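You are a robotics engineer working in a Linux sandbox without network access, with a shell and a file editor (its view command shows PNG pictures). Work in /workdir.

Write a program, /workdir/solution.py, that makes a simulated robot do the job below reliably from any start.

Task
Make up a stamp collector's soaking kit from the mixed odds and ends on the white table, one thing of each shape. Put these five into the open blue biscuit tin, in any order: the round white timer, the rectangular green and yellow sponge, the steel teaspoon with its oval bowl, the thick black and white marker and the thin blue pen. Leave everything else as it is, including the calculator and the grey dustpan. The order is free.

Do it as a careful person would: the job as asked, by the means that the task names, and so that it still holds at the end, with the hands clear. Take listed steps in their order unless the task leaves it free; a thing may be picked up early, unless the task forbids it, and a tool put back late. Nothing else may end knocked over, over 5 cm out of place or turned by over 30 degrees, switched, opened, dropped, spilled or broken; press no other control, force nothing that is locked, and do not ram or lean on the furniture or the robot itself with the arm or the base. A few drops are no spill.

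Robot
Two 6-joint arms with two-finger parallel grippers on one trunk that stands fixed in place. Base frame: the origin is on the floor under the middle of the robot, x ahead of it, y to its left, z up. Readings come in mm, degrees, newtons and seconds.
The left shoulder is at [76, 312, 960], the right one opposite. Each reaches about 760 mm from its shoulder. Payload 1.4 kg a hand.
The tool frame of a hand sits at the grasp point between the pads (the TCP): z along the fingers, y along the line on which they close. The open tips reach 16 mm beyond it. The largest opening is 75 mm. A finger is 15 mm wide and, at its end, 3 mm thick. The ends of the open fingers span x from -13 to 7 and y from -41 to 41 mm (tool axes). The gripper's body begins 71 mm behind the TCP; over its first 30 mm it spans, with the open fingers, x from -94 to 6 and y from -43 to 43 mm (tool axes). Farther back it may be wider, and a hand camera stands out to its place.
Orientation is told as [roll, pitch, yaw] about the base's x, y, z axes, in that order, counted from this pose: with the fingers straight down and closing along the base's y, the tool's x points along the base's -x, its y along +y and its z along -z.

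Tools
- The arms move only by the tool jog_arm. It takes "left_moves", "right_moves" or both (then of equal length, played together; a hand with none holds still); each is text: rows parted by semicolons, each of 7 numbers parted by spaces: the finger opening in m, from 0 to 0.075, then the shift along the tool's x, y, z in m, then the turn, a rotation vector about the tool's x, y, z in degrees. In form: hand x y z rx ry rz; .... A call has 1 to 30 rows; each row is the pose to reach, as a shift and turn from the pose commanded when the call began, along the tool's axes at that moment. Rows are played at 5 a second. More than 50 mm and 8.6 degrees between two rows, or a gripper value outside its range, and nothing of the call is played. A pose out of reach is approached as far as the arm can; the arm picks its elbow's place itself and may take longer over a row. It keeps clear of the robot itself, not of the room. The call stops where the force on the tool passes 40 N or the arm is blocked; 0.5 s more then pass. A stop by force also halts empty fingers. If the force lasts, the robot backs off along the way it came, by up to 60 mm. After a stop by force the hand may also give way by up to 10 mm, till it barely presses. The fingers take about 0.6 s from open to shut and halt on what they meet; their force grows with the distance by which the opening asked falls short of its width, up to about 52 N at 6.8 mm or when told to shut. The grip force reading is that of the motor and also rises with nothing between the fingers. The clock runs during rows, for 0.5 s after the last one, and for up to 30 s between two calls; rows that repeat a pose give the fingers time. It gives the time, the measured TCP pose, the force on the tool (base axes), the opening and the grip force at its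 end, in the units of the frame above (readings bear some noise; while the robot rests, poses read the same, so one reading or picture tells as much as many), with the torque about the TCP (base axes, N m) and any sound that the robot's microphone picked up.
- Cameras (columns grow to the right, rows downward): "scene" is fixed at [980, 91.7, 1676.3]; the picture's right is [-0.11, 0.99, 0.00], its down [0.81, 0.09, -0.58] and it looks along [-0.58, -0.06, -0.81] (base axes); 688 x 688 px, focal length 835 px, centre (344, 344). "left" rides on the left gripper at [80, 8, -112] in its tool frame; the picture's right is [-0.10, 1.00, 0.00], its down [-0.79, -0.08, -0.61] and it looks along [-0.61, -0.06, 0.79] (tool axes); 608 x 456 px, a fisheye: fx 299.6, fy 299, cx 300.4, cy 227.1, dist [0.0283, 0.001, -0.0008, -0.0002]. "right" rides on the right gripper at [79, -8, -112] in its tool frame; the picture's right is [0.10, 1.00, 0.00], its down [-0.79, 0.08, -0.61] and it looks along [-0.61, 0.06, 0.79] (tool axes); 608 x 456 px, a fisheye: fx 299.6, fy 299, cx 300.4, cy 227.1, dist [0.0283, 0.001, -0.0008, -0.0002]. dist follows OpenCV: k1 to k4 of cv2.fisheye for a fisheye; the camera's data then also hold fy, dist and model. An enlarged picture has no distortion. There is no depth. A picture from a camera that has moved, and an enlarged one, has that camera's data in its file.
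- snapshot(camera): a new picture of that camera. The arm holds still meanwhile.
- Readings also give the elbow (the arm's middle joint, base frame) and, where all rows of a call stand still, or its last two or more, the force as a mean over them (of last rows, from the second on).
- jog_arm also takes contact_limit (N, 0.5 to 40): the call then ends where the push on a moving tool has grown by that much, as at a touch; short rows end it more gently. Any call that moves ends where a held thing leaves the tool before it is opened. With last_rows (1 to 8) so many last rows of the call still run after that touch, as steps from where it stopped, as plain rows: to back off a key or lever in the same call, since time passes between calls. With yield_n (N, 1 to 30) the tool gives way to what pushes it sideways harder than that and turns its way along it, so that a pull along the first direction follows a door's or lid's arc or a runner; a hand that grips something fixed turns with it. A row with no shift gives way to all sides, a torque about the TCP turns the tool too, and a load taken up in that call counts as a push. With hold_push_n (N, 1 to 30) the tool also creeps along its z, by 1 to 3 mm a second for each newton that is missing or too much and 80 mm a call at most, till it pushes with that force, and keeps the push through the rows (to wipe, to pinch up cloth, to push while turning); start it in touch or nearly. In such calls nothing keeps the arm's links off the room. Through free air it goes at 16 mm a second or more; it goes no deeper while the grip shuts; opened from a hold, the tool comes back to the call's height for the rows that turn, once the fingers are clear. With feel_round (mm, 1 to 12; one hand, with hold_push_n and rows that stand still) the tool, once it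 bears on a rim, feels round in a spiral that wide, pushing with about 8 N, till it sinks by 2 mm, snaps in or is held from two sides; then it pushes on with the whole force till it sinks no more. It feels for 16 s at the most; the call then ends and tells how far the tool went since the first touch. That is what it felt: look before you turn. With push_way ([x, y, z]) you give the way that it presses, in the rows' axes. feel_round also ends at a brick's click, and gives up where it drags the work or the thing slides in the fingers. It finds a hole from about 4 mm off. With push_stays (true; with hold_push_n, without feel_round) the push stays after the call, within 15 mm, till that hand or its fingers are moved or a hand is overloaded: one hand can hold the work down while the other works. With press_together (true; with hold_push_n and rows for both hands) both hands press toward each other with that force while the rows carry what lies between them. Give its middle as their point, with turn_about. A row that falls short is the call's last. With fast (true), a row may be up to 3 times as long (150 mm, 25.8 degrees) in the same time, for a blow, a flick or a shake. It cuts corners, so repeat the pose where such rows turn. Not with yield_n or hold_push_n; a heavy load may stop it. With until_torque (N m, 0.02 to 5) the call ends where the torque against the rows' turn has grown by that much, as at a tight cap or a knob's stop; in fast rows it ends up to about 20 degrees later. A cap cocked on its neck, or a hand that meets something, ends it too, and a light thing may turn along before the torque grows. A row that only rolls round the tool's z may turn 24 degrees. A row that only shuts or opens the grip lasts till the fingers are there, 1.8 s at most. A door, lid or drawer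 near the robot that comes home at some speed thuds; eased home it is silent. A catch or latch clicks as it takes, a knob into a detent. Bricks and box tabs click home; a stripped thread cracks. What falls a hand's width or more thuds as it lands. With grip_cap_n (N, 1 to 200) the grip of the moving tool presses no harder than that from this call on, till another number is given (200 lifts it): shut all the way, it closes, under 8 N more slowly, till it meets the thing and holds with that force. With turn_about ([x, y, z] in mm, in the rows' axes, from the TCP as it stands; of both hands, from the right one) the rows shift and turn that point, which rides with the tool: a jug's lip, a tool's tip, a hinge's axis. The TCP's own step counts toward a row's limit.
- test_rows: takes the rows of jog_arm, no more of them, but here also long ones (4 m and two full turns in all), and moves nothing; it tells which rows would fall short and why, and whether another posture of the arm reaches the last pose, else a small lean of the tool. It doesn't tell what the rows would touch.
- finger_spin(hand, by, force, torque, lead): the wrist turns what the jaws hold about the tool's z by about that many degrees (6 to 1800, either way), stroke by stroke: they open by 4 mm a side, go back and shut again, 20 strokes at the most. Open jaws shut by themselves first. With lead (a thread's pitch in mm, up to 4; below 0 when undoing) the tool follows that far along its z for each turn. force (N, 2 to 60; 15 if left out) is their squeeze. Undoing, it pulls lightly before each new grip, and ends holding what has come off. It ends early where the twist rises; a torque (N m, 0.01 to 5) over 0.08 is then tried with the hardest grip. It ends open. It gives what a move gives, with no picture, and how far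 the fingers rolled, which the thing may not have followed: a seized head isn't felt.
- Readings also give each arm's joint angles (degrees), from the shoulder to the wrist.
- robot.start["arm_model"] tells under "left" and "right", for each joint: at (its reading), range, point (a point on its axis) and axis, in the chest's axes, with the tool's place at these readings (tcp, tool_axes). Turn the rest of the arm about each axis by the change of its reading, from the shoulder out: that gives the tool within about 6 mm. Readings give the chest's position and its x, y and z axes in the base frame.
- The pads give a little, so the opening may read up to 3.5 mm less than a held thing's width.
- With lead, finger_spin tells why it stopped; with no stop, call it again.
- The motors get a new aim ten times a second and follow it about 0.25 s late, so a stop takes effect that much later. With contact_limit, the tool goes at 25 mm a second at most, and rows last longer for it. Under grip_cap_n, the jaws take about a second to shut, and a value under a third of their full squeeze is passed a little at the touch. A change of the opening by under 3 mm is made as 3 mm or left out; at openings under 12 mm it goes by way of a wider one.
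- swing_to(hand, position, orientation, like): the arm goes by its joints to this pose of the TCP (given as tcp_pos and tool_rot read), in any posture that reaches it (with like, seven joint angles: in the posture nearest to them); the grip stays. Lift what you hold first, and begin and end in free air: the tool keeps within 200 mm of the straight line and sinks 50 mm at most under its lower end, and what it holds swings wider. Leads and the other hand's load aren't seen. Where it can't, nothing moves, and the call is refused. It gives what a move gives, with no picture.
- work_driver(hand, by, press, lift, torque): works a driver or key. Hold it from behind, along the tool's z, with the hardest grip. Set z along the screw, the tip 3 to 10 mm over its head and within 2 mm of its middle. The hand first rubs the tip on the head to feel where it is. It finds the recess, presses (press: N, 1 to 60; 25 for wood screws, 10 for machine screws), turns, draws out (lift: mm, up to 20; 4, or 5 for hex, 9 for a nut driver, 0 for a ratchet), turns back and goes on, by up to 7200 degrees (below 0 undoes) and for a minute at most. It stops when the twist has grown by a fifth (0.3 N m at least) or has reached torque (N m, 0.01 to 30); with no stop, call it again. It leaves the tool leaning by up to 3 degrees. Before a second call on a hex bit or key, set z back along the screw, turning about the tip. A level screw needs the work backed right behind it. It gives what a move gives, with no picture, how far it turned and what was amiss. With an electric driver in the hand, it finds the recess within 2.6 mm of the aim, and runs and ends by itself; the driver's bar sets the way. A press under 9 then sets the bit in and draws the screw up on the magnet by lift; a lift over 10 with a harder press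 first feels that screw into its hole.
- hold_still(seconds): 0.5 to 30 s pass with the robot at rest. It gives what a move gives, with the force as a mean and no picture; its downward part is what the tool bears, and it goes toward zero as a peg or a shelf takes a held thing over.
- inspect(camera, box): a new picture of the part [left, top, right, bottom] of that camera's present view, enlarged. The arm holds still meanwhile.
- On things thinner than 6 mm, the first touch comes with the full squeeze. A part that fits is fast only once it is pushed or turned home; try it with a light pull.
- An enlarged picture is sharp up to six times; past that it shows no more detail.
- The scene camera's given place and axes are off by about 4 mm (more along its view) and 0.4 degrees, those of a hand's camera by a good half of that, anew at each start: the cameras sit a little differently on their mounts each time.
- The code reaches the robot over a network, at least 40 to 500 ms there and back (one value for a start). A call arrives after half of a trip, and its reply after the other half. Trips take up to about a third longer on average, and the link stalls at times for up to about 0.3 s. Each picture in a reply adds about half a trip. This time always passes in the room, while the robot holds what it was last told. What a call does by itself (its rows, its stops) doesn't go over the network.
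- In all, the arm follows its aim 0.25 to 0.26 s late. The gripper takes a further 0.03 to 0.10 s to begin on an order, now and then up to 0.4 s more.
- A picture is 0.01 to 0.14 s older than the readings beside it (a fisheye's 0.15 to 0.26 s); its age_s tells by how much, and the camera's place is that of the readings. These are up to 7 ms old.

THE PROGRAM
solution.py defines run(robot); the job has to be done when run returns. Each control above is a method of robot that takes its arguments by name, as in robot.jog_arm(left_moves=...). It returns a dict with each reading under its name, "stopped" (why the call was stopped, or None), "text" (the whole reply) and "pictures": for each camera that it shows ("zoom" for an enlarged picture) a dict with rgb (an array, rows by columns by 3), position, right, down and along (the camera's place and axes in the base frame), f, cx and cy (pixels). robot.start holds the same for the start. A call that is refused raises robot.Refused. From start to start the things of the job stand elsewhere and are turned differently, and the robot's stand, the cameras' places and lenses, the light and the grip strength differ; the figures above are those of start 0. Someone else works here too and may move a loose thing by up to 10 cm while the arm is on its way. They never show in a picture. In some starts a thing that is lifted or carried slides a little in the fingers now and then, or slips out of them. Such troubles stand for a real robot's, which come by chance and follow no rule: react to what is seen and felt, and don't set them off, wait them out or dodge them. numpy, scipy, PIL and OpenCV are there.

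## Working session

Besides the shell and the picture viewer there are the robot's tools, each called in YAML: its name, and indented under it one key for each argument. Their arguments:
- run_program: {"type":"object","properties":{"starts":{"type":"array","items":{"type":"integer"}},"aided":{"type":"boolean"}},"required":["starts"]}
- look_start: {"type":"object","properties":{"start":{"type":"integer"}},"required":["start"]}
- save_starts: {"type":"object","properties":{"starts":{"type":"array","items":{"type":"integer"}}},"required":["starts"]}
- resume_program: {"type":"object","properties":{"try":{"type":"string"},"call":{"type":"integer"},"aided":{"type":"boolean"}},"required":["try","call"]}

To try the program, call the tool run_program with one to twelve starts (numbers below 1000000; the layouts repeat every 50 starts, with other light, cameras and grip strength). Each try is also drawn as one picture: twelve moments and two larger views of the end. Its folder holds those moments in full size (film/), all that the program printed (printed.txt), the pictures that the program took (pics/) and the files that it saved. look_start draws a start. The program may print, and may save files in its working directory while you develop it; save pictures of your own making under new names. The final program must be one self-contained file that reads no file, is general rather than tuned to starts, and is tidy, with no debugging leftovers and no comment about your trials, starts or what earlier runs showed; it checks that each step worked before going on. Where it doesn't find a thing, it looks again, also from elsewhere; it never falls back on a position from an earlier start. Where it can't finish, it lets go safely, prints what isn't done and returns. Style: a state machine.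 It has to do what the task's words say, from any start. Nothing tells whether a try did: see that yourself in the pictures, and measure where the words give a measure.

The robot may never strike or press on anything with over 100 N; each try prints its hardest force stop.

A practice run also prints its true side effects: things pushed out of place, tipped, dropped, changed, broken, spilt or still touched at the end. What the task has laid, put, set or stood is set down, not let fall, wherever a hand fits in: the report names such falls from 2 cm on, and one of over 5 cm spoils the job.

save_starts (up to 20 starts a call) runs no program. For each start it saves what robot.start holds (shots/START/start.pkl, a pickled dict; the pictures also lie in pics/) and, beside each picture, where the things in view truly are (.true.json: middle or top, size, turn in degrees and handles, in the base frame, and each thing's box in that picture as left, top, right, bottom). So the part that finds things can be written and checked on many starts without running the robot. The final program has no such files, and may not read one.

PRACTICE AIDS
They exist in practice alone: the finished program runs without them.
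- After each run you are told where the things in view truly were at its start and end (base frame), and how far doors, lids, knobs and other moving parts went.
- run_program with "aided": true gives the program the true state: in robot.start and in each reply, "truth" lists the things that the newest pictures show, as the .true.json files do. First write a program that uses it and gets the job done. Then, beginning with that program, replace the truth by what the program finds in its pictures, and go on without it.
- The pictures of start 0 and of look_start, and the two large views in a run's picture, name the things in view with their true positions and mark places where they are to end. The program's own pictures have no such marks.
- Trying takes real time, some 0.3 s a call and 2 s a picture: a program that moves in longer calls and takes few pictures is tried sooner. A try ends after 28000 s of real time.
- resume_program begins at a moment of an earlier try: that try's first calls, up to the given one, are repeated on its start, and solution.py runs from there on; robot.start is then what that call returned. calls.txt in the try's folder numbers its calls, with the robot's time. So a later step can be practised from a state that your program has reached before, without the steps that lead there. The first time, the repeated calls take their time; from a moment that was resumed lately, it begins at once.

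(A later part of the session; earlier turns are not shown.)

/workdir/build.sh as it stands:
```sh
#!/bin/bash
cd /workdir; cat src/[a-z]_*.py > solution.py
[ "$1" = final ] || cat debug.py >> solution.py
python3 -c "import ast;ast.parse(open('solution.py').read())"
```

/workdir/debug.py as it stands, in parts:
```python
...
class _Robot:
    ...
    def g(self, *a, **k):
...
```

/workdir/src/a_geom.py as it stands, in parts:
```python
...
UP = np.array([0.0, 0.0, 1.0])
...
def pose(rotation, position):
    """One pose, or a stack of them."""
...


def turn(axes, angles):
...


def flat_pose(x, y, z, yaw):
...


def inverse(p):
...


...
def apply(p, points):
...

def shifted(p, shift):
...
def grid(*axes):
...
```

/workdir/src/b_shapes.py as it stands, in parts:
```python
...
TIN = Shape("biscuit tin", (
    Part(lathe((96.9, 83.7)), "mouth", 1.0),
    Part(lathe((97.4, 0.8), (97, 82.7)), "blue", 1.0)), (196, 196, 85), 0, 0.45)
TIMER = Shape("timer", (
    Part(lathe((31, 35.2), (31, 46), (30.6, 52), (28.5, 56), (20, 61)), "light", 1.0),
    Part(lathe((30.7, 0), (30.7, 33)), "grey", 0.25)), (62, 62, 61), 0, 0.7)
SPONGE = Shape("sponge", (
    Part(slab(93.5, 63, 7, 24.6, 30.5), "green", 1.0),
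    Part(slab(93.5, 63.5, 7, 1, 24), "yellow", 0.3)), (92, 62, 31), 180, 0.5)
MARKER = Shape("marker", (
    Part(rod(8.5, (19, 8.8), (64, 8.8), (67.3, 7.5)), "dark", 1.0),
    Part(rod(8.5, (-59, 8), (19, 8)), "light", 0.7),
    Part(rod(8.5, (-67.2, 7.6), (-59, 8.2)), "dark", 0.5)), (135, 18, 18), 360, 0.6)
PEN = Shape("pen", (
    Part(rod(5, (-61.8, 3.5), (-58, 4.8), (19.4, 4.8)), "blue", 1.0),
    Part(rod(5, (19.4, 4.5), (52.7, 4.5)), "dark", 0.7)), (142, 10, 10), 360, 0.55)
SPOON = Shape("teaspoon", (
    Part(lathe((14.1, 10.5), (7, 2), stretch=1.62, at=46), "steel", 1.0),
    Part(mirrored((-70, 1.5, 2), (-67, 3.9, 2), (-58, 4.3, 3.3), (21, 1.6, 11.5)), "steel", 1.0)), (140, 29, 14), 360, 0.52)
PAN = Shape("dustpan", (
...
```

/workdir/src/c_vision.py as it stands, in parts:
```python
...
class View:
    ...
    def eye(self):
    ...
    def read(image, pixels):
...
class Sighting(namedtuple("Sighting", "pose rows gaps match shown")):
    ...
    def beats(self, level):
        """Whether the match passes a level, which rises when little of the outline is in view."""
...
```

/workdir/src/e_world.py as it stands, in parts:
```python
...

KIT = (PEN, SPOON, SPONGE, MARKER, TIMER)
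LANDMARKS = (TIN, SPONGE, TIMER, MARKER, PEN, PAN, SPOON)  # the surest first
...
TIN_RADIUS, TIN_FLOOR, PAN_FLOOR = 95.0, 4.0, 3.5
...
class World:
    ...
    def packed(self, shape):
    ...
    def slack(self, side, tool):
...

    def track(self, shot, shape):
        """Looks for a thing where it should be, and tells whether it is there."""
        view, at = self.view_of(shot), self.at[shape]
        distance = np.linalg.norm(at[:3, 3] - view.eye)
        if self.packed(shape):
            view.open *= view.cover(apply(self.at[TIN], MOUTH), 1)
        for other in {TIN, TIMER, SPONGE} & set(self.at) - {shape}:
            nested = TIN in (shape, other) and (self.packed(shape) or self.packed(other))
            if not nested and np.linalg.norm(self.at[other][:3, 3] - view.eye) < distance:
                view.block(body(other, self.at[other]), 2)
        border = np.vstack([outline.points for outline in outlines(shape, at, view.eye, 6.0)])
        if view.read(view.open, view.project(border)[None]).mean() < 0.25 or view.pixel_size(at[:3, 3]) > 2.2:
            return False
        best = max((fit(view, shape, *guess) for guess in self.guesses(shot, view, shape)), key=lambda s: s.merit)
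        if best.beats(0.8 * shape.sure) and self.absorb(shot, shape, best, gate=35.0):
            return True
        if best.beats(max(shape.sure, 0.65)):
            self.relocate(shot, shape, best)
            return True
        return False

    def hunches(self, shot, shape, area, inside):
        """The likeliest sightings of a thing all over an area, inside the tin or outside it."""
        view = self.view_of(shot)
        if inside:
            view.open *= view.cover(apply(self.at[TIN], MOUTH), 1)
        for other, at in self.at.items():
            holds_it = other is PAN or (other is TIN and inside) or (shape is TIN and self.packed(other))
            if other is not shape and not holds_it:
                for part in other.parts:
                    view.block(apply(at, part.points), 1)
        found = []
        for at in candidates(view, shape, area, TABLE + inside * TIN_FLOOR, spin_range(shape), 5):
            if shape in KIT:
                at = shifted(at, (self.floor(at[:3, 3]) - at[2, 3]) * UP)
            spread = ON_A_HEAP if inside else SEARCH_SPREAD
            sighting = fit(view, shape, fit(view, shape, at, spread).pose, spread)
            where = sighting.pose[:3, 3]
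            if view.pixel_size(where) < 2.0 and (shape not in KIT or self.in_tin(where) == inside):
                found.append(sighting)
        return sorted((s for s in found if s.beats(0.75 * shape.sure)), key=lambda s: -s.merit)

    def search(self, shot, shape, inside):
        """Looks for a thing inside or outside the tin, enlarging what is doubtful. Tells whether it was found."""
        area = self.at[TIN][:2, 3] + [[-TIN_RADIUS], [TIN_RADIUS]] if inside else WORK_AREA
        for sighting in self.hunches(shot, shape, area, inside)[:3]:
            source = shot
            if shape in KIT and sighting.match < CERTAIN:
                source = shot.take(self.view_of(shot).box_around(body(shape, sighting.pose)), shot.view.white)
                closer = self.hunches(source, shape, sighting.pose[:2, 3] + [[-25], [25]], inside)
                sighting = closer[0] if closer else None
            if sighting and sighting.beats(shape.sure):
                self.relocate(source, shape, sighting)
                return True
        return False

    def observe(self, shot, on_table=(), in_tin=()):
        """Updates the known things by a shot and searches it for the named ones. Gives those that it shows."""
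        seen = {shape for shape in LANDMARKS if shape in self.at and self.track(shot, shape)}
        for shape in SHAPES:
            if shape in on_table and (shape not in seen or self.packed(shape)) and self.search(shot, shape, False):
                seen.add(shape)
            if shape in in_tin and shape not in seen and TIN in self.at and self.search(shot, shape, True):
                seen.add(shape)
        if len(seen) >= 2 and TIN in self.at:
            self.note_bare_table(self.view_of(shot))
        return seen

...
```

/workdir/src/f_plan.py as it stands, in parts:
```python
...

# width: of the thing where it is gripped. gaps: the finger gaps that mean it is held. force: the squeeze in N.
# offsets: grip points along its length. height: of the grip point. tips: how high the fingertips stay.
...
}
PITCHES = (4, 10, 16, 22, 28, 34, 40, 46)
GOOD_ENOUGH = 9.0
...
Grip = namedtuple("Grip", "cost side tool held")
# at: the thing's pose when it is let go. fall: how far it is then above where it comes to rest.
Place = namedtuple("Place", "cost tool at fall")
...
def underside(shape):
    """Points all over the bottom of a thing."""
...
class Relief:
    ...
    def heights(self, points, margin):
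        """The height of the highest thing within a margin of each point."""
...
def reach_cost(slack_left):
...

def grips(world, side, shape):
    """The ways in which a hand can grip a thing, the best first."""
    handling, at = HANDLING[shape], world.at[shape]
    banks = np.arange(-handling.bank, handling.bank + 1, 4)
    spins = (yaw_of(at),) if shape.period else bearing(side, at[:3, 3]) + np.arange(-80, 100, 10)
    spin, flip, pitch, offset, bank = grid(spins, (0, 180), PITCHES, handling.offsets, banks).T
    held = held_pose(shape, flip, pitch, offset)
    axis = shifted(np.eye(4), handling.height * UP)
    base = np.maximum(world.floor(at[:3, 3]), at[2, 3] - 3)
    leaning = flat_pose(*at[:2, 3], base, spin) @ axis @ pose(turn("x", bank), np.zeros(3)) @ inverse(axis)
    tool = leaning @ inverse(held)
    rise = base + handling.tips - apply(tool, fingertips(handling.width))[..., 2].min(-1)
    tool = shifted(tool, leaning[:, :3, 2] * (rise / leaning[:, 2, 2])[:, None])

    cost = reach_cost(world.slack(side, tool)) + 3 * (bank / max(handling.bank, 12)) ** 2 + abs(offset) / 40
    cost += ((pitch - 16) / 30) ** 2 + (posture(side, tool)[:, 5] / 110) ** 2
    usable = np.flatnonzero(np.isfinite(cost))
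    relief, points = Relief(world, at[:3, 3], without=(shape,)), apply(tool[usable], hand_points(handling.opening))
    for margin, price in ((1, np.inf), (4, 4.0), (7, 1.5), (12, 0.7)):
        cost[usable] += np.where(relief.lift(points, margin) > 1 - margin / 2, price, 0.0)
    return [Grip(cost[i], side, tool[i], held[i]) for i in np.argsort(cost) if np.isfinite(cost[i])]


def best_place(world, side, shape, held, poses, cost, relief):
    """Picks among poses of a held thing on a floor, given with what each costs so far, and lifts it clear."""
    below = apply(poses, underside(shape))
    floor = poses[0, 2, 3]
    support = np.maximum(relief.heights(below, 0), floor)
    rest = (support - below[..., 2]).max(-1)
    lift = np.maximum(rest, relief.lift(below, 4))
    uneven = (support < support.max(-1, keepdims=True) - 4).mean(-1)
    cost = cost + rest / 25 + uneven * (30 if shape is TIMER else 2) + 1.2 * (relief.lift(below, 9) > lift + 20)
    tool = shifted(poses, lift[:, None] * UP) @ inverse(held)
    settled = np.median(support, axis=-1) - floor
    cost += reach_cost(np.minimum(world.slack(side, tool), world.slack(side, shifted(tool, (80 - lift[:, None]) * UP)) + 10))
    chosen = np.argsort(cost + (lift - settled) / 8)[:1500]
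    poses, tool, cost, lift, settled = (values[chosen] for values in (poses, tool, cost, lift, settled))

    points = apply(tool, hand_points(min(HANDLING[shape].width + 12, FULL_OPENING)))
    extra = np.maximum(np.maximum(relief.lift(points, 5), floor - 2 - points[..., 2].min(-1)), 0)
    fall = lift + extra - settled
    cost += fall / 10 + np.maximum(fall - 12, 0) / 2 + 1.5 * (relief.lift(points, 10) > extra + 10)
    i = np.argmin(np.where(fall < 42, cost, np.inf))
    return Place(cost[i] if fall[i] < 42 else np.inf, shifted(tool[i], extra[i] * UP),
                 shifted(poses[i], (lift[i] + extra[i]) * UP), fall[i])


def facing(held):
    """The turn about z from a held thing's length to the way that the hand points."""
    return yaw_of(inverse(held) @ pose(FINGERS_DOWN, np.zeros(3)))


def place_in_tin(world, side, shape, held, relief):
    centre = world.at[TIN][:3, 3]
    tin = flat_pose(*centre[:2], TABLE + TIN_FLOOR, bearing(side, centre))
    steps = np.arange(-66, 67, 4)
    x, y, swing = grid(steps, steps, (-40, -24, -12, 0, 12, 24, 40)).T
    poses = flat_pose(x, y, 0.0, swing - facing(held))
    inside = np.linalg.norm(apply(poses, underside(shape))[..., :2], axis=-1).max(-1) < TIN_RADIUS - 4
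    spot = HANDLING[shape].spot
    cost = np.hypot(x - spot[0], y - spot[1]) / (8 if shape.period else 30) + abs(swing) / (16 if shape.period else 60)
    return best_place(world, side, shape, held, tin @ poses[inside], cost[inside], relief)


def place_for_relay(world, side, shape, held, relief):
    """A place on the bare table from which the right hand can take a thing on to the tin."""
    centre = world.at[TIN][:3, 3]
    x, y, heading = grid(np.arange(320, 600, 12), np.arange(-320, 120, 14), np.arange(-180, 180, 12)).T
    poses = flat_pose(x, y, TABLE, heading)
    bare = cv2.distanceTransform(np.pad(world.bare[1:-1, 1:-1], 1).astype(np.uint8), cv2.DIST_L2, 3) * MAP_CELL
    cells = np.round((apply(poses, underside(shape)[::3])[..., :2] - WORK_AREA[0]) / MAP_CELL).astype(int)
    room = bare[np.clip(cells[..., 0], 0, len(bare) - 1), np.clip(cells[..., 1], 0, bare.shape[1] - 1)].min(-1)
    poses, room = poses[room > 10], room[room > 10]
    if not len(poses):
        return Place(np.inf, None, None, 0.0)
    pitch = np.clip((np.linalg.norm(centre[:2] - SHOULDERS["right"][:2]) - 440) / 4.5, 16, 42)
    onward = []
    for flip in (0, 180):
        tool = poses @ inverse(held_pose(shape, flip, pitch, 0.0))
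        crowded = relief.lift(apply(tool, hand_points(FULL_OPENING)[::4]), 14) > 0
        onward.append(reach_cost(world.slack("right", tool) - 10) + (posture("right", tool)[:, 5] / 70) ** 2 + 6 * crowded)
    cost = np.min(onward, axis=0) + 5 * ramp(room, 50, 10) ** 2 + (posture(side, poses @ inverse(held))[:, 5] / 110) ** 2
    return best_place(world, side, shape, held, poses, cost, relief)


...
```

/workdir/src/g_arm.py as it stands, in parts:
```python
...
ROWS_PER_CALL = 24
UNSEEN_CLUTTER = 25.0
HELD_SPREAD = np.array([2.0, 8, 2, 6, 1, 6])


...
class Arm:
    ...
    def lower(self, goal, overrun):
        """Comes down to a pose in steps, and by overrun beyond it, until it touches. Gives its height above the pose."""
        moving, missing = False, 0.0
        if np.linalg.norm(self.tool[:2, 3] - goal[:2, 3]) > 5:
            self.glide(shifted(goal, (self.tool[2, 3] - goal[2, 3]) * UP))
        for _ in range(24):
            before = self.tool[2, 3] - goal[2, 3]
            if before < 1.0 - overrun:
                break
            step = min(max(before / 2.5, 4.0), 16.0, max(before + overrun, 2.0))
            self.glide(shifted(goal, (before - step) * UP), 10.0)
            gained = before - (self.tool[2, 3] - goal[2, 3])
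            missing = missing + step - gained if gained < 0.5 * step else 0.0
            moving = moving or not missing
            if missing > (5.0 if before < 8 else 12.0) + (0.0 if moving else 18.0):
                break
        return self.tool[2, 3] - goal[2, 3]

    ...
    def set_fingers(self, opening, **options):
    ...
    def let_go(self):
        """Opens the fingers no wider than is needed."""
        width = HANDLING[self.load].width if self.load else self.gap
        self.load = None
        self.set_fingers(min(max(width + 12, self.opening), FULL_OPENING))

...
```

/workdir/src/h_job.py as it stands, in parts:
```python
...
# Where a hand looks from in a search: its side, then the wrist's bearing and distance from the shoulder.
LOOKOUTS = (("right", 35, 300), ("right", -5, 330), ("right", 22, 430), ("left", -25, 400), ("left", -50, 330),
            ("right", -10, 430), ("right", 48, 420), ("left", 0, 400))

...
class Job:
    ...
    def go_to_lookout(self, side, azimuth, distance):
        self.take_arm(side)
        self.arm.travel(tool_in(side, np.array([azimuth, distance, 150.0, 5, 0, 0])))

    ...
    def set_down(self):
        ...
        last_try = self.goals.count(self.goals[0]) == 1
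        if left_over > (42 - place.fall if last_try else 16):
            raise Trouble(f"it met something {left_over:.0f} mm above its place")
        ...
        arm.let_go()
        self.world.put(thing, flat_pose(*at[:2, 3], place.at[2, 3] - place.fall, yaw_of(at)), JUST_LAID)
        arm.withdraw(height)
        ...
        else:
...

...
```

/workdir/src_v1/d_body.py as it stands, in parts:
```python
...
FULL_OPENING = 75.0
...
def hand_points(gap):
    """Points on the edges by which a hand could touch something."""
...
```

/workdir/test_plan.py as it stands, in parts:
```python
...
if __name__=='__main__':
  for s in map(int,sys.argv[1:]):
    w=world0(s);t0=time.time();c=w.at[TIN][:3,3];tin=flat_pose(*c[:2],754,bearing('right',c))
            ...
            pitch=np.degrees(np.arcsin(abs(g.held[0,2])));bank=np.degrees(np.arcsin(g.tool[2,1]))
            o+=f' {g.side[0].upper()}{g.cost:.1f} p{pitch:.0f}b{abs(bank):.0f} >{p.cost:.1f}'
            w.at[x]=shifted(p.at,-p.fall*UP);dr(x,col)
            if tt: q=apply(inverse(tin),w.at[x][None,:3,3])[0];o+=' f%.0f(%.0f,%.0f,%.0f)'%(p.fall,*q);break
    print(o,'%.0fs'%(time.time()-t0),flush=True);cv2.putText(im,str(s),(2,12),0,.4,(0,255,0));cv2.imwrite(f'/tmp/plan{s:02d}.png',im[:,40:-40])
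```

```bash
cd /workdir && python3 - <<'E'
p='src/g_arm.py';s=open(p).read()
s=s.replace("if missing > (5.0 if before < 8 else 12.0) + (0.0 if moving else 18.0):","if missing > (np.clip(before, 5.0, STICKING) if moving else STICKING):")
s=s.replace("UNSEEN_CLUTTER = 25.0\n","UNSEEN_CLUTTER = 25.0\nSTICKING = 26.0  # the most that joint friction swallows of a move\n")
open(p,'w').write(s)

p='src/b_shapes.py';s=open(p).read()
s=s.replace('(140, 29, 14), 360, 0.52)','(140, 29, 14), 360, 0.58)')
open(p,'w').write(s)

p='src/e_world.py';s=open(p).read()
s=s.replace('''    def track(self, shot, shape):
        """Looks for a thing where it should be, and tells whether it is there."""''','''    def track(self, shot, shape, may_have_moved):
        """Looks for a thing near where it should be, and tells whether it is there."""''')
s=s.replace("if best.beats(max(shape.sure, 0.65)):","if may_have_moved and best.beats(max(shape.sure, 0.65)):")
s=s.replace("self.track(shot, shape)}","self.track(shot, shape, shape in (*on_table, *in_tin))}")
s=s.replace('''        for sighting in self.hunches(shot, shape, area, inside)[:3]:
            source = shot
''','''        level = shape.sure + 0.15 * (self.packed(shape) and not inside)
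        for sighting in self.hunches(shot, shape, area, inside, 0.72 * level)[:3]:
            source = shot
''')
s=s.replace("[[-25], [25]], inside)","[[-25], [25]], inside, level)").replace("if sighting and sighting.beats(shape.sure):","if sighting and sighting.beats(level):")
s=s.replace("def hunches(self, shot, shape, area, inside):","def hunches(self, shot, shape, area, inside, level):").replace("s.beats(0.75 * shape.sure)","s.beats(level)")
s=s.replace("KIT = (PEN, SPOON, SPONGE, MARKER, TIMER)","KIT = (PEN, MARKER, SPOON, SPONGE, TIMER)")
open(p,'w').write(s)

p='src/h_job.py';s=open(p).read()
s=s.replace('''LOOKOUTS = (("right", 35, 300), ("right", -5, 330), ("right", 22, 430), ("left", -25, 400), ("left", -50, 330),
            ("right", -10, 430), ("right", 48, 420), ("left", 0, 400))''','''LOOKOUTS = (("right", 28, 290), ("right", 20, 450), ("right", -15, 360), ("left", -20, 420), ("left", -42, 300),
            ("right", 48, 380), ("left", 0, 330))''')
s=s.replace("[azimuth, distance, 150.0, 5, 0, 0]","[azimuth, distance, 130.0, 28, 0, 0]")
open(p,'w').write(s)

p='src/f_plan.py';s=open(p).read()
a=s.index('def best_place(');b=s.index('def facing(')
s=s[:a]+'''def best_place(world, side, shape, held, poses, banks, cost, relief):
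    """Picks among level poses of a thing on a floor, with the hand's banks and the costs so far, and lifts it clear."""
    below = apply(poses, underside(shape))
    floor = poses[0, 2, 3]
    support = np.maximum(relief.heights(below, 0), floor)
    rest = (support - below[..., 2]).max(-1)
    lift = np.maximum(rest, relief.lift(below, 4))
    uneven = (support < support.max(-1, keepdims=True) - 4).mean(-1)
    cost = cost + rest / 25 + uneven * (30 if shape is TIMER else 2) + 1.2 * (relief.lift(below, 9) > lift + 20)
    settled = (np.median(support, axis=-1) - floor) * (shape.size[1] > 40)  # narrow things may roll off what is below
    lift += HANDLING[shape].edge * abs(np.sin(np.radians(banks)))
    tool = shifted(poses, lift[:, None] * UP) @ banked(shape, banks) @ inverse(held)
    above = shifted(tool, (80 - lift[:, None]) * UP)
    cost += reach_cost(np.minimum(world.slack(side, tool), world.slack(side, above) + 10))
    chosen = np.argsort(cost + (lift - settled) / 8)[:4000]
    poses, tool, cost, lift, settled = (values[chosen] for values in (poses, tool, cost, lift, settled))

    points = apply(tool, hand_points(HANDLING[shape].release))
    extra = np.maximum(np.maximum(relief.lift(points, 5), floor - 2 - points[..., 2].min(-1)), 0)
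    fall = lift + extra - settled
    cost += fall / 10 + np.maximum(fall - 12, 0) / 2 + 1.5 * (relief.lift(points, 10) > extra + 10)
    cost[fall > HIGHEST_FALL] = np.inf
    i = np.argmin(cost)
    return Place(cost[i], shifted(tool[i], extra[i] * UP), shifted(poses[i], settled[i] * UP), fall[i])


'''+s[b:]
s=s.replace('''def grips(world''','''def banked(shape, banks):
    """Rolls of a thing about its long axis."""
    axis = shifted(np.eye(4), HANDLING[shape].height * UP)
    return axis @ pose(turn("x", banks), np.zeros(3)) @ inverse(axis)


def grips(world''')
s=s.replace('''    axis = shifted(np.eye(4), handling.height * UP)
    base''','''    base''').replace('''@ axis @ pose(turn("x", bank), np.zeros(3)) @ inverse(axis)
    tool =''','''@ banked(shape, bank)
    tool =''')
a=s.index('    x, y, swing = grid(steps');b=s.index('def place_for_relay')
s=s[:a]+'''    x, y, swing, lean = grid(steps, steps, (-40, -24, -12, 0, 12, 24, 40), (0, 0.4, 0.7, 1)).T
    poses = flat_pose(x, y, 0.0, swing - facing(held))
    outward = -np.sign(np.sum(poses[:, :2, 1] * poses[:, :2, 3], axis=1))
    banks = -outward * lean * handling.bank
    inside = np.linalg.norm(apply(poses, underside(shape))[..., :2], axis=-1).max(-1) < TIN_RADIUS - 4
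    cost = np.hypot(x - handling.spot[0], y - handling.spot[1]) / (10 if shape.period else 30)
    cost += abs(swing) / (16 if shape.period else 60) + 0.8 * lean
    return best_place(world, side, shape, held, tin @ poses[inside], banks[inside], cost[inside], relief)


'''+s[b:]
s=s.replace("    centre = world.at[TIN][:3, 3]\n    tin = flat_pose","    handling, centre = HANDLING[shape], world.at[TIN][:3, 3]\n    tin = flat_pose")
s=s.replace("return best_place(world, side, shape, held, poses, cost, relief)","return best_place(world, side, shape, held, poses, np.zeros(len(poses)), cost, relief)")
a=s.index('# width: of');b=s.index('PITCHES =')
s=s[:a]+'''@dataclass(frozen=True)
class Handling:
    width: float    # where it is gripped
    gaps: tuple     # the finger gaps between which it is held
    opening: float  # of the fingers as they come down around it
    force: float    # of the squeeze, in N
    offsets: tuple  # grip points along its length
    height: float   # of its long axis
    tips: float     # how high above its bottom the fingertips stay
    bank: float     # how far the hand may lean along its closing line
    edge: float     # how far aside of its long axis it touches the ground when it leans
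    spot: tuple     # its place in the tin, away from the shoulder and to the left

    @property
    def release(self):
        return min(self.width + 11, FULL_OPENING)


HANDLING = {
    PEN: Handling(10, (3, 16), 34, 28, (-12, 0, 12), 5, 0, 24, 0, (0, -56)),
    MARKER: Handling(17, (9, 24), 38, 28, (-15, 0, 15), 8.5, 0, 28, 0, (0, -38)),
    SPOON: Handling(5, (1.2, 12), 34, 30, (-2,), 8, 0, 12, 8, (0, -20)),
    SPONGE: Handling(62, (18, 68), 75, 11, (-26, 0, 26), 16, 7, 12, 31, (-10, 30)),
    TIMER: Handling(62, (52, 68), 75, 28, (0,), 15, 6, 4, 31, (50, 8)),
}
HIGHEST_FALL = 42.0
'''+s[b:]
s=s.replace("# at: the thing's pose when it is let go. fall: how far it is then above where it comes to rest.","# at: where the thing comes to rest. fall: how far above that it is let go.")
open(p,'w').write(s)
p='src/h_job.py';s=open(p).read()
s=s.replace("place.at[2, 3] - place.fall,","place.at[2, 3],").replace("(42 - place.fall if","(HIGHEST_FALL - place.fall if")
open(p,'w').write(s)
p='src/g_arm.py';s=open(p).read()
s=s.replace('''        width = HANDLING[self.load].width if self.load else self.gap
        self.load = None
        self.set_fingers(min(max(width + 12, self.opening), FULL_OPENING))''','''        opening = HANDLING[self.load].release if self.load else min(max(self.gap + 10, self.opening), FULL_OPENING)
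        self.load = None
        self.set_fingers(opening)''')
open(p,'w').write(s)
p='test_plan.py';s=open(p).read()
s=s.replace("w.at[x]=shifted(p.at,-p.fall*UP)","w.at[x]=p.at").replace("' f%.0f(%.0f,%.0f,%.0f)'%(p.fall,*q)","' f%.0f(%.0f,%.0f,%.0f)b%.0f'%(p.fall,*q,np.degrees(np.arcsin(p.tool[2,1])))")
s=s.replace("  for s in map(int,sys.argv[1:]):","  exec(os.environ.get('X',''))\n  for s in map(int,sys.argv[1:]):")
s=s.replace(""" o+=f' {g.side[0].upper()}{g.cost:.1f} p{pitch:.0f}b{abs(bank):.0f} >{p.cost:.1f}'""",""" o+=f' {g.side[0].upper()}{g.cost:.0f}'+f'>{p.cost:.0f}'*tt""")
open(p,'w').write(s)
E
(python3 test_plan.py 0 1 2 3 5 6 7 9 > /tmp/a.txt & python3 test_plan.py 11 12 13 14 18 20 23 27 > /tmp/b.txt; wait); cat /tmp/a.txt /tmp/b.txt
```

```text
 0 r587 | pen R0>2 f0(-2,-38,0)b-10 | mar L1 R0>3 f10(2,-34,0)b0 | tea R0>2 f0(-2,-2,0)b0 | spo R2>6 f14(22,14,0)b0 | tim L0 R0>2 f0(30,14,30)b0 15s
 1 r590 | pen R0>2 f0(-2,-38,0)b-10 | mar L4 R0>3 f10(-2,-22,0)b0 | tea R1>3 f0(-6,10,0)b0 | spo L1 R1>5 f14(18,26,0)b0 | tim L0 R1>2 f1(34,26,31)b0 18s
 2 r559 | pen R0>2 f0(-2,-38,0)b0 | mar L2 R0>3 f10(-2,-34,0)b0 | tea R0>2 f0(2,-2,0)b0 | spo L0 R0>3 f12(-26,14,0)b0 | tim L0 R0>3 f0(-10,14,30)b0 20s
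 3 r559 | pen R1>2 f0(-2,-38,0)b0 | mar L2 R0>3 f10(2,-22,0)b0 | tea R0>3 f0(-6,10,0)b0 | spo R3>6 f7(-14,-2,10)b-0 | tim L0 R0>3 f0(2,-2,40)b0 16s
 5 r647 | pen R1>3 f4(-2,-38,0)b-17 | mar FAIL | tea R1>1 f1(6,-14,0)b0 | spo L2 R1>5 f13(-18,2,0)b-0 | tim FAIL 15s
 6 r567 | pen R1>2 f0(-2,-38,0)b-10 | mar L2 R0>3 f10(-2,-22,0)b0 | tea R1>3 f0(2,10,0)b0 | spo R4>6 f7(-18,2,10)b0 | tim L0 R0>3 f0(-2,2,41)b0 17s
 7 r612 | pen R1>3 f2(-2,-38,0)b-17 | mar L5 R1>3 f10(2,-22,0)b-0 | tea R1>3 f0(-2,10,0)b-0 | spo L2 R1>5 f14(-10,30,0)b5 | tim L0 R1>3 f1(6,30,30)b0 16s
 9 r638 | pen R1>3 f0(-2,-34,0)b-10 | mar L6 R1>3 f10(-2,-18,0)b-0 | tea R3>3 f0(2,14,0)b0 | spo L3 R1>6 f7(2,-2,10)b0 | tim L0 R1>3 f0(18,-2,40)b0 21s
11 r472 | pen R0>2 f0(2,-38,0)b-0 | mar L1 R0>3 f10(2,-34,0)b0 | tea R0>2 f0(2,-2,0)b-0 | spo R1>4 f12(-10,18,0)b0 | tim R1>3 f0(6,18,30)b0 17s
12 r500 | pen R0>2 f0(-2,-38,0)b0 | mar L2 R0>3 f10(2,-34,0)b-0 | tea R1>2 f0(2,-2,0)b-0 | spo R2>5 f12(26,14,0)b-0 | tim L0 R0>2 f0(42,14,30)b0 16s
13 r623 | pen R1>3 f2(-2,-38,0)b-17 | mar L3 R1>3 f10(2,-22,0)b-0 | tea R1>3 f0(-2,10,0)b-0 | spo L1 R1>6 f7(-14,2,10)b0 | tim L0 R1>3 f0(2,2,41)b0 22s
14 r616 | pen R0>2 f0(-2,-38,0)b-10 | mar L6 R1>3 f10(-2,-34,0)b0 | tea R1>2 f0(-2,-2,0)b0 | spo L2 R1>5 f12(-2,18,0)b0 | tim L0 R1>2 f0(14,18,30)b0 20s
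18 r505 | pen R0>2 f0(2,-38,0)b0 | mar R1>3 f10(2,-34,0)b0 | tea R1>2 f0(-2,-2,0)b-0 | spo R0>4 f12(-10,26,0)b-0 | tim R0>3 f0(6,26,30)b0 14s
20 r684 | pen R1>6 f3(10,-38,0)b-24 | mar L8 R1>6 f10(2,-34,0)b-28 | tea R2>6 f12(-14,2,0)b0 | spo L3 R1>12 f18(-10,22,0)b12 | tim L0 R1>6 f9(-22,22,30)b0 21s
23 r593 | pen R0>2 f0(-2,-38,0)b-10 | mar L6 R0>3 f10(2,-34,0)b0 | tea R1>2 f0(-2,-2,0)b0 | spo L2 R0>5 f12(2,18,0)b0 | tim L0 R1>2 f0(14,18,30)b0 20s
27 r584 | pen R0>2 f0(-2,-38,0)b-10 | mar L1 R0>3 f10(-6,-22,0)b0 | tea R1>3 f0(-6,10,0)b0 | spo L0 R1>4 f12(-6,26,0)b0 | tim L0 R0>3 f0(10,26,30)b0 23s
```

```bash
cd /workdir && python3 - <<'E'
p='src/f_plan.py';s=open(p).read()
s=s.replace("24, 0, (0, -56))","24, 0, (0, -50))").replace("28, 0, (0, -38))","28, 0, (0, -50))").replace("12, 8, (0, -20))","12, 8, (0, -50))").replace("(-10, 30))","(0, 34))")
open(p,'w').write(s)
E
(X="KIT=(SPOON,SPONGE,PEN,MARKER,TIMER)" python3 test_plan.py 0 1 2 3 5 7 9 11 13 14 20 > /tmp/a.txt & X="KIT=(SPOON,PEN,SPONGE,MARKER,TIMER)" python3 test_plan.py 0 1 2 3 5 7 9 11 13 14 20 > /tmp/b.txt; wait); cat /tmp/a.txt /tmp/b.txt
```

```text
 0 r587 | tea R0>1 f1(-2,-42,0)b-5 | spo R2>2 f6(6,26,0)b12 | pen R0>4 f12(2,-38,0)b0 | mar L1 R0>4 f12(2,-38,0)b0 | tim L0 R0>2 f0(22,26,30)b0 14s
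 1 r590 | tea R1>1 f1(-2,-42,0)b-5 | spo L1 R0>2 f5(-2,30,0)b8 | pen R0>4 f12(-2,-38,0)b0 | mar L3 R1>3 f12(2,-42,0)b0 | tim L0 R0>3 f0(14,30,31)b0 17s
 2 r559 | tea R0>1 f1(-2,-42,0)b-5 | spo L0 R0>1 f3(-2,30,0)b5 | pen R0>4 f12(2,-38,0)b0 | mar L2 R0>4 f12(-2,-38,0)b0 | tim L0 R0>3 f0(14,30,30)b0 19s
 3 r559 | tea R1>1 f1(2,-42,0)b-5 | spo R3>2 f6(-2,30,0)b12 | pen R0>4 f12(-2,-38,0)b0 | mar L2 R1>3 f12(2,-42,0)b0 | tim L0 R0>3 f0(14,30,30)b0 14s
 5 r647 | tea R1>3 f2(-2,-34,0)b-12 | spo L2 R1>2 f7(2,26,0)b12 | pen R1>5 f12(-2,-34,0)b-10 | mar FAIL | tim FAIL 15s
 7 r612 | tea R1>2 f2(2,-42,0)b-12 | spo L2 R1>2 f6(2,30,0)b12 | pen R1>4 f12(-2,-38,0)b-10 | mar L4 R1>4 f12(6,-34,0)b-0 | tim L0 R1>3 f0(10,30,30)b0 17s
 9 r638 | tea R3>2 f1(6,-34,0)b-5 | spo L3 R1>2 f7(2,30,0)b12 | pen R1>4 f12(2,-30,0)b-0 | mar L4 R1>4 f13(2,-34,0)b-11 | tim L0 R1>3 f0(18,30,30)b0 21s
11 r472 | tea R0>1 f0(-2,-42,0)b-0 | spo R1>1 f3(2,26,0)b5 | pen R0>4 f12(2,-38,0)b-0 | mar R3>4 f12(-2,-38,0)b-11 | tim R1>2 f0(18,26,30)b0 11s
13 r623 | tea R1>2 f1(2,-34,0)b-5 | spo L1 R1>2 f6(2,30,0)b12 | pen R1>4 f12(2,-30,0)b-0 | mar L3 R1>4 f12(6,-34,0)b-0 | tim L0 R1>3 f1(18,30,30)b0 22s
14 r616 | tea R1>2 f1(-2,-42,0)b-8 | spo L2 R1>2 f5(2,30,0)b8 | pen R0>4 f12(-2,-38,0)b-10 | mar L4 R1>4 f12(-2,-34,0)b0 | tim L0 R1>3 f0(18,30,30)b0 20s
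20 r684 | tea R2>8 f12(-14,-6,0)b0 | spo L3 R1>12 f16(-10,14,0)b8 | pen R1>7 f13(10,-46,0)b-24 | mar L5 R1>13 f18(10,-46,0)b-28 | tim L0 R1>5 f6(-22,14,30)b0 19s
 0 r587 | tea R0>1 f1(-2,-42,0)b-5 | pen R0>4 f0(2,-18,0)b-10 | spo R2>3 f11(6,30,0)b12 | mar L1 R0>4 f12(-2,-38,0)b0 | tim L0 R0>2 f0(22,30,30)b0 14s
 1 r590 | tea R1>1 f1(-2,-42,0)b-5 | pen R0>4 f0(-2,-18,0)b-10 | spo L1 R0>2 f5(-2,30,0)b8 | mar L3 R0>4 f12(-2,-42,0)b-20 | tim L0 R0>3 f0(14,30,31)b0 17s
 2 r559 | tea R0>1 f1(-2,-42,0)b-5 | pen R0>4 f0(-2,-18,0)b-10 | spo L0 R0>1 f5(-2,34,0)b8 | mar L2 R0>4 f12(-2,-38,0)b0 | tim L0 R0>3 f0(14,34,30)b0 19s
 3 r559 | tea R1>1 f1(2,-42,0)b-5 | pen R0>4 f0(-6,-18,0)b-10 | spo R3>2 f7(2,30,0)b12 | mar L2 R1>4 f12(2,-42,0)b0 | tim L0 R0>3 f0(14,30,30)b0 14s
 5 r647 | tea R1>3 f2(-2,-34,0)b-12 | pen R1>4 f0(-2,-10,0)b-10 | spo L2 R1>4 f11(2,34,0)b12 | mar FAIL | tim FAIL 15s
 7 r612 | tea R1>2 f2(2,-42,0)b-12 | pen R1>4 f2(10,-18,0)b0 | spo L2 R1>2 f7(2,30,0)b12 | mar L4 R1>4 f12(-2,-42,0)b-20 | tim L0 R1>3 f0(10,30,30)b0 17s
 9 r638 | tea R3>2 f1(6,-34,0)b-5 | pen R1>4 f3(-2,-10,0)b-0 | spo L3 R1>3 f11(6,34,0)b12 | mar L4 R1>5 f12(2,-30,0)b-0 | tim L0 R1>3 f0(18,34,30)b0 21s
11 r472 | tea R0>1 f0(-2,-42,0)b-0 | pen R0>4 f0(-2,-18,0)b-10 | spo R1>2 f7(2,34,0)b12 | mar R3>5 f12(6,-30,0)b0 | tim R1>3 f0(18,34,30)b0 11s
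13 r623 | tea R1>2 f1(2,-34,0)b-5 | pen R1>4 f0(-6,-10,0)b-10 | spo L1 R1>3 f11(6,34,0)b12 | mar L3 R1>4 f12(2,-38,0)b-11 | tim L0 R1>3 f0(18,34,30)b0 21s
14 r616 | tea R1>2 f1(-2,-42,0)b-8 | pen R0>4 f0(-2,-14,0)b0 | spo L2 R1>2 f7(-2,34,0)b12 | mar L4 R1>4 f12(-2,-34,0)b0 | tim L0 R1>3 f0(14,34,30)b0 20s
20 r684 | tea R2>8 f12(-14,-6,0)b0 | pen R1>5 f3(10,-38,0)b-24 | spo L3 R1>12 f16(-10,14,0)b8 | mar L5 R1>13 f18(10,-46,0)b-28 | tim L0 R1>5 f6(-22,14,30)b0 20s
```

```bash
cd /workdir && python3 - <<'E'
p='src/f_plan.py';s=open(p).read()
s=s.replace("24, 0, (0, -50))","24, 0, (0, -26))").replace("28, 0, (0, -50))","28, 0, (0, -40))").replace("(0, 34))","(0, 30))").replace("(50, 8))","(6, 30))")
open(p,'w').write(s)
p='src/e_world.py';s=open(p).read()
s=s.replace("KIT = (PEN, MARKER, SPOON, SPONGE, TIMER)","KIT = (SPOON, PEN, SPONGE, MARKER, TIMER)")
open(p,'w').write(s)
E
./build.sh; cat > brief.sh <<'E'
#!/bin/bash
# brief.sh run [from-pattern] : compact log
grep -v "fingers [1-9]" /workdir/runs/$1/out.txt | sed 's/ err \[.*//; s/ lat(tool).*F / F /; s/  */ /g' | cut -c1-170
E
chmod +x brief.sh
```

```text
(no output)
```

run_program:
  starts: [5,7,9,11,18,20]

```text
start 5: the program ran to its end; ended at 360 s after 280 calls; force stops 0; side effects: none; picture: runs/010_start5/film.png
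truly, at the start (base frame, mm): kitchen timer middle [590.0, 186.0, 771.0], turned -90.0 degrees; biscuit tin top [683.0, -128.0, 754.0], turned 94.0 degrees; sponge middle [573.0, 81.0, 770.0]; marker pen middle [650.0, 126.0, 763.0], turned -90.0 degrees; teaspoon middle [463.0, -66.0, 757.0], turned 7.0 degrees; pen middle [528.0, -442.0, 755.0], turned 101.0 degrees
truly, at the end (base frame, mm): kitchen timer middle [662.0, -128.0, 809.0], turned -119.0 degrees; biscuit tin top [683.0, -128.0, 754.0], turned 94.0 degrees; sponge middle [671.0, -130.0, 776.0]; marker pen middle [682.0, 172.0, 762.0], turned -89.0 degrees; teaspoon middle [679.0, -162.0, 761.0], turned 13.0 degrees; pen middle [690.0, -140.0, 758.0], turned -163.0 degrees
truly, parts that move: dial turns from 0 (shut) to 355 (open) degrees: 0 at the start, 0 to 0.2 on the way, 0.2 at the end
approach, marker: not where it was
choose, marker: no way to grip it and to lay it down
choose, marker: no way to grip it and to lay it down
choose, marker: no way to grip it and to lay it down
choose, marker: no way to grip it and to lay it down
choose, marker: no way to grip it and to lay it down
choose, marker: no way to grip it and to lay it down
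choose, marker: no way to grip it and to lay it down
Not in the tin: marker

start 7: the program ran to its end; ended at 339 s after 289 calls; force stops 0; side effects: none; picture: runs/010_start7/film.png
truly, at the start (base frame, mm): kitchen timer middle [590.0, 182.0, 771.0], turned -90.0 degrees; biscuit tin top [650.0, -148.0, 754.0], turned -90.0 degrees; sponge middle [573.0, 77.0, 770.0]; marker pen middle [650.0, 122.0, 763.0], turned -90.0 degrees; teaspoon middle [468.0, -155.0, 757.0], turned -165.0 degrees; pen middle [625.0, -403.0, 755.0], turned -16.0 degrees; biscuit tin middle [650.0, -148.0, 792.0], turned -90.0 degrees
truly, at the end (base frame, mm): kitchen timer middle [692.0, -116.0, 799.0], turned -120.0 degrees; biscuit tin top [651.0, -147.0, 754.0], turned -90.0 degrees; sponge middle [647.0, -119.0, 784.0]; marker pen middle [659.0, -201.0, 762.0], turned -169.0 degrees; teaspoon middle [664.0, -180.0, 761.0], turned -175.0 degrees; pen middle [657.0, -160.0, 759.0], turned 10.0 degrees
truly, parts that move: dial turns from 0 (shut) to 355 (open) degrees: 0 at the start, 0 to 0 on the way, 0 at the end
All five things are in the tin.

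start 9: the program ran to its end; ended at 479 s after 352 calls; force stops 0; side effects: none; picture: runs/010_start9/film.png
truly, at the start (base frame, mm): kitchen timer middle [608.0, 230.0, 771.0], turned -90.0 degrees; biscuit tin top [668.0, -100.0, 754.0], turned -90.0 degrees; sponge middle [591.0, 125.0, 770.0]; marker pen middle [668.0, 170.0, 763.0], turned -90.0 degrees; teaspoon middle [519.0, -69.0, 757.0], turned 99.0 degrees; pen middle [526.0, -354.0, 755.0], turned 115.0 degrees
truly, at the end (base frame, mm): kitchen timer middle [657.0, -58.0, 771.0], turned -96.0 degrees; biscuit tin top [664.0, -91.0, 754.0], turned -91.0 degrees; sponge middle [650.0, -69.0, 832.0]; marker pen middle [676.0, -142.0, 762.0], turned 10.0 degrees; teaspoon middle [666.0, -125.0, 761.0], turned 18.0 degrees; pen middle [667.0, -100.0, 758.0], turned -163.0 degrees
truly, parts that move: dial turns from 0 (shut) to 355 (open) degrees: 0 at the start, 0 to 0.7 on the way, 0.5 at the end
approach, sponge: not where it was
search, sponge: not found
grip, timer: the left arm was stopped: stopped in row 5 (left hand): the held thing left the tool; the commanded pose is now the measured one
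All five things are in the tin.

start 11: the program ran to its end; ended at 263 s after 235 calls; force stops 0; side effects: none; picture: runs/010_start11/film.png
truly, at the start (base frame, mm): kitchen timer middle [500.0, 180.0, 771.0], turned -90.0 degrees; biscuit tin top [529.0, -249.0, 754.0], turned 110.0 degrees; sponge middle [483.0, 75.0, 770.0]; marker pen middle [560.0, 120.0, 763.0], turned -90.0 degrees; teaspoon middle [449.0, -42.0, 757.0], turned 178.0 degrees; pen middle [460.0, -451.0, 755.0], turned -176.0 degrees; dial middle [500.0, 180.0, 802.0], turned to 0.0 degrees (shut 0.0, open 355.0); biscuit tin middle [529.0, -249.0, 792.0], turned 110.0 degrees; dustpan middle [578.0, 120.0, 782.0], turned 180.0 degrees
truly, at the end (base frame, mm): kitchen timer middle [527.0, -231.0, 776.0], turned -159.0 degrees; biscuit tin top [525.0, -243.0, 754.0], turned 110.0 degrees; sponge middle [536.0, -179.0, 787.0]; marker pen middle [525.0, -275.0, 762.0], turned -174.0 degrees; teaspoon middle [529.0, -301.0, 761.0], turned -176.0 degrees; pen middle [527.0, -200.0, 759.0], turned 160.0 degrees; dial middle [525.0, -236.0, 806.0], turned to 0.7 degrees (shut 0.0, open 355.0); biscuit tin middle [525.0, -243.0, 792.0], turned 110.0 degrees
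truly, parts that move: dial turns from 0 (shut) to 355 (open) degrees: 0 at the start, 0 to 0.7 on the way, 0.7 at the end
All five things are in the tin.

start 18: the program ran to its end; ended at 258 s after 206 calls; force stops 0; side effects: none; picture: runs/010_start18/film.png
truly, at the start (base frame, mm): kitchen timer middle [454.0, 180.0, 771.0], turned -90.0 degrees; biscuit tin top [543.0, -147.0, 754.0], turned 89.0 degrees; sponge middle [437.0, 75.0, 770.0]; marker pen middle [514.0, 120.0, 763.0], turned -90.0 degrees; teaspoon middle [358.0, -85.0, 757.0], turned -64.0 degrees; pen middle [326.0, -400.0, 755.0], turned -91.0 degrees; biscuit tin middle [543.0, -147.0, 792.0], turned 89.0 degrees; dial middle [454.0, 180.0, 802.0], turned to 0.0 degrees (shut 0.0, open 355.0); dustpan middle [532.0, 120.0, 782.0], turned 180.0 degrees
truly, at the end (base frame, mm): kitchen timer middle [531.0, -96.0, 803.0], turned -83.0 degrees; biscuit tin top [545.0, -139.0, 754.0], turned 89.0 degrees; sponge middle [530.0, -94.0, 770.0]; marker pen middle [545.0, -154.0, 762.0], turned -169.0 degrees; teaspoon middle [556.0, -181.0, 761.0], turned -160.0 degrees; pen middle [540.0, -139.0, 758.0], turned 12.0 degrees; funnel middle [677.0, -370.0, 856.0], turned -90.0 degrees
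truly, parts that move: dial turns from 0 (shut) to 355 (open) degrees: 0 at the start, 0 to 0 on the way, 0 at the end
grip, marker: the hand stopped 12 mm short
All five things are in the tin.

start 20: the program ran to its end; ended at 708 s after 557 calls; force stops 0; side effects: none; picture: runs/010_start20/film.png
truly, at the start (base frame, mm): kitchen timer middle [618.0, 230.0, 771.0], turned -90.0 degrees; biscuit tin top [705.0, -91.0, 754.0], turned -96.0 degrees; sponge middle [601.0, 125.0, 770.0]; marker pen middle [678.0, 170.0, 763.0], turned -90.0 degrees; teaspoon middle [469.0, -99.0, 757.0], turned -59.0 degrees; pen middle [520.0, -268.0, 755.0], turned 13.0 degrees
truly, at the end (base frame, mm): kitchen timer middle [737.0, -51.0, 785.0], turned -28.0 degrees; biscuit tin top [707.0, -85.0, 754.0], turned -96.0 degrees; sponge middle [667.0, -94.0, 776.0]; marker pen middle [582.0, -284.0, 759.0], turned 1.0 degrees; teaspoon middle [720.0, -131.0, 761.0], turned 10.0 degrees; pen middle [709.0, -115.0, 760.0], turned 9.0 degrees
truly, parts that move: dial turns from 0 (shut) to 355 (open) degrees: 0 at the start, 0 to 0.2 on the way, 0.2 at the end
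approach, marker: not where it was
choose, marker: no way to grip it and to lay it down
choose, marker: no way to grip it and to lay it down
choose, marker: no way to grip it and to lay it down
carry, timer: the left arm was stopped: stopped in row 5 (left hand): the held thing left the tool; the commanded pose is now the measured one
choose, marker: no way to grip it and to lay it down
choose, marker: no way to grip it and to lay it down
carry, marker: the left arm was stopped: stopped in row 10 (left hand): the held thing left the tool; the commanded pose is now the measured one
choose, marker: no way to grip it and to lay it down
Not in the tin: marker
```

```bash
cd /workdir && ./brief.sh 010_start5 | grep -A14 "grip marker" | head -40; echo ......; ./brief.sh 010_start20 | grep -A9 "grip marker\|!!" | grep -v "held\|lower" | head -120 | cut -c1-140
```

```text
 grip marker left cost 3.3 RELAY xyz [643. 110. 773.] post [ 28. -7. -72.] slack 19 bank 24
[136] APPROACH marker
 look#23 left -bisc0.48/0.5 +time1.00/0.9 -mark0.15/1.0 +dust0.79/0.6
!! approach, marker: not where it was
[139] RECOVER marker
 look#24 left +bisc0.64/0.7 +spon0.87/0.3 +time1.00/0.8 +dust0.84/0.7 -mark0.19/1.0
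[146] CHOOSE marker
[146] SEARCH marker
 look#25 scene +bisc0.80/1.0 +spon0.95/1.0 +time0.98/1.0 +dust0.61/1.0 -teas0.26/0.8 -mark0.72/1.0
 look#26 right +bisc0.96/0.7 +dust0.78/0.9 -mark0.66/0.8
 reloc marker [677. 165. 753.] was None 0.63/1.0 zoom
 look#27 right +bisc0.90/0.9 +spon0.89/0.4 +time0.96/1.0 +dust0.67/0.6 +mark0.63/1.0
[155] CHOOSE marker
!! choose, marker: no way to grip it and to lay it down
[155] RECOVER marker
......
 grip marker left cost 4.4 RELAY xyz [676. 149. 774.] post [ 31. -9. -77.] slack 17 bank 28
[144] APPROACH marker
 look#23 left -bisc0.48/0.5 +time0.93/1.0 -mark0.23/1.0 +dust0.84/0.6
!! approach, marker: not where it was
[147] RECOVER marker
 reloc marker [706. 180. 756.] was None 0.78/0.8 zoom
 look#24 left +bisc0.72/0.7 +spon0.90/0.3 +time1.00/0.8 +dust0.87/0.7 +mark0.78/0.8
[154] CHOOSE marker
!! choose, marker: no way to grip it and to lay it down
[154] RECOVER marker
 reloc marker [706. 181. 755.] was None 0.78/0.8 zoom
 look#25 left +bisc0.70/0.7 +spon0.90/0.3 +time1.00/0.8 +dust0.89/0.7 +mark0.78/0.8
[159] CHOOSE marker
!! choose, marker: no way to grip it and to lay it down
[159] RECOVER marker
 reloc marker [706. 181. 755.] was None 0.77/0.8 zoom
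 look#26 left +bisc0.69/0.7 +spon0.88/0.3 +time1.00/0.8 +dust0.88/0.7 +mark0.77/0.8
[164] CHOOSE marker
!! choose, marker: no way to grip it and to lay it down
[164] RECOVER marker
 reloc marker [706. 181. 755.] was None 0.80/0.8 zoom
 look#27 left +bisc0.70/0.7 +spon0.89/0.3 +time1.00/0.8 +dust0.88/0.7 +mark0.80/0.8
[169] CHOOSE marker
 grip timer left cost 0.2 RELAY xyz [617. 222. 776.] post [28. 0. -0.] slack 39 bank 0
[169] APPROACH timer
 look#28 left +bisc0.78/0.9 +time0.87/1.0 +mark0.68/0.5 +dust0.75/0.8
[171] GRIP timer
--
[187] RECOVER timer
 fingers 0.0 -> 21.2 force 0.1 moved [-0. 0.2 -0.1]
 reloc timer [612. 173. 754.] was None 0.95/0.8 
 look#31 left +bisc0.86/0.9 +mark0.63/1.0 +dust0.90/0.7 +time0.96/0.8
[192] CHOOSE timer
 grip timer left cost 0.2 RELAY xyz [609. 174. 776.] post [28. 0. -0.] slack 41 bank 0
[192] APPROACH timer
 look#32 left +bisc0.81/0.8 +time0.90/1.0 +mark0.60/0.7 +dust0.77/0.7
[195] GRIP timer
--
!! choose, marker: no way to grip it and to lay it down
[266] RECOVER marker
 reloc marker [700. 183. 753.] was None 0.77/1.0 zoom
 look#44 right +bisc0.96/0.7 -time0.26/0.4 -dust0.18/0.2 +mark0.77/1.0
[272] CHOOSE marker
 grip marker left cost 8.1 RELAY xyz [695. 189. 774.] post [ 30. -19. -84.] slack 6 bank 28
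[274] APPROACH marker
 look#45 left +bisc0.44/0.5 +mark0.79/1.0 +dust0.68/0.7
[277] CHOOSE marker
 grip marker left cost 14.2 RELAY xyz [697. 205. 774.] post [ 30. -25. -85.] slack 1 bank 28
[277] APPROACH marker
 look#46 left +bisc0.46/0.7 -time0.02/0.2 +mark0.83/1.0 +dust0.48/0.8
[282] CHOOSE marker
!! choose, marker: no way to grip it and to lay it down
[282] RECOVER marker
 reloc marker [704. 187. 756.] was None 0.84/1.0 
 look#47 left +bisc0.63/0.9 -time0.00/0.5 +dust0.67/0.8 +mark0.84/1.0
[287] CHOOSE marker
 grip marker left cost 14.2 RELAY xyz [697. 205. 774.] post [ 31. -25. -84.] slack 0 bank 28
[287] APPROACH marker
 look#48 left +bisc0.45/0.6 +mark0.84/1.0 +dust0.70/0.7
[290] GRIP marker
 look#49 left +mark0.68/1.0 +dust0.71/0.8
 fingers 0.0 -> 16.0 force 24.2 moved [ 0.3 -1.3 -4.3]
 look#50 left +dust0.74/0.7
[301] CARRY marker
--
[303] RECOVER marker
 fingers 0.0 -> 0.0 force 0.0 moved [-0.1 0.3 -0.3]
 reloc marker [633. 120. 755.] was None 0.91/0.9 
 look#51 left +bisc0.78/0.7 -time0.01/0.4 +dust0.88/0.7 +mark0.91/0.9
[309] CHOOSE marker
 grip marker left cost 0.5 RELAY xyz [630. 123. 771.] post [ 31. -15. -30.] slack 24 bank 4
[309] APPROACH marker
 look#52 left +mark0.74/1.0 +dust0.73/0.4
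[312] GRIP marker
 look#53 left -bisc0.33/0.3 +mark0.72/1.0 +dust0.66/0.4
 fingers 0.0 -> 16.0 force 24.3 moved [-0.1 0.4 -0.5]
 look#54 left -bisc0.49/0.3 +dust0.73/0.4
[324] CARRY marker
--
 grip marker right cost 0.2 RELAY xyz [524. -14. 767.] post [ 26. -9. -18.] slack 41 bank 0
[339] APPROACH marker
 look#57 right +bisc0.92/0.6 +mark0.96/1.0 +dust0.65/0.8
[342] GRIP marker
 look#58 right +bisc0.96/0.5 +mark0.83/1.0 +dust0.76/0.5
 fingers 0.0 -> 15.8 force 23.4 moved [ 1.4 -1.2 -0.6]
 look#59 right +bisc0.93/0.6 -time0.79/0.1 +dust0.84/0.5
[356] CARRY marker
--
 grip marker right cost 0.0 RELAY xyz [ 522. -194. 767.] post [16. -0. -1.] slack 68 bank 0
[371] APPROACH marker
 look#62 right +mark0.97/1.0 +dust0.87/0.4
[374] GRIP marker
 look#63 right +mark0.97/1.0 +dust0.71/0.6
 fingers 0.0 -> 16.0 force 23.1 moved [ 0.9 -1.7 -0.2]
 look#64 right +dust0.68/0.6
[385] CARRY marker
--
 grip marker right cost 0.0 RELAY xyz [ 571. -294. 767.] post [16. -0. -1.] slack 29 bank 0
[400] APPROACH marker
 look#67 right +bisc0.86/0.5 +mark0.94/1.0
[402] GRIP marker
 look#68 right +bisc0.90/0.7 -time0.60/0.1 +mark0.88/1.0
 fingers 0.0 -> 15.8 force 29.0 moved [ 1.1 0.3 -0.1]
 look#69 right +bisc0.90/0.7 -time0.27/0.4
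[414] CARRY marker
--
 grip marker right cost 0.0 RELAY xyz [ 569. -292. 767.] post [16. -0. -0.] slack 31 bank 0
[429] APPROACH marker
 look#72 right +bisc0.88/0.5 +mark0.97/1.0
[432] GRIP marker
 look#73 right +bisc0.89/0.7 -time0.09/0.3 +mark0.90/1.0
 fingers 0.0 -> 16.0 force 29.9 moved [ 4.3 -0.2 0.1]
 look#74 right +bisc0.89/0.7 -time0.43/0.3
[444] CARRY marker
--
 grip marker right cost 0.0 RELAY xyz [ 570. -306. 767.] post [16. 0. 1.] slack 31 bank 0
[459] APPROACH marker
 look#77 right +bisc0.88/0.6 +mark0.96/1.0
[462] GRIP marker
 look#78 right +bisc0.92/0.7 -time0.47/0.1 +mark0.90/1.0
```

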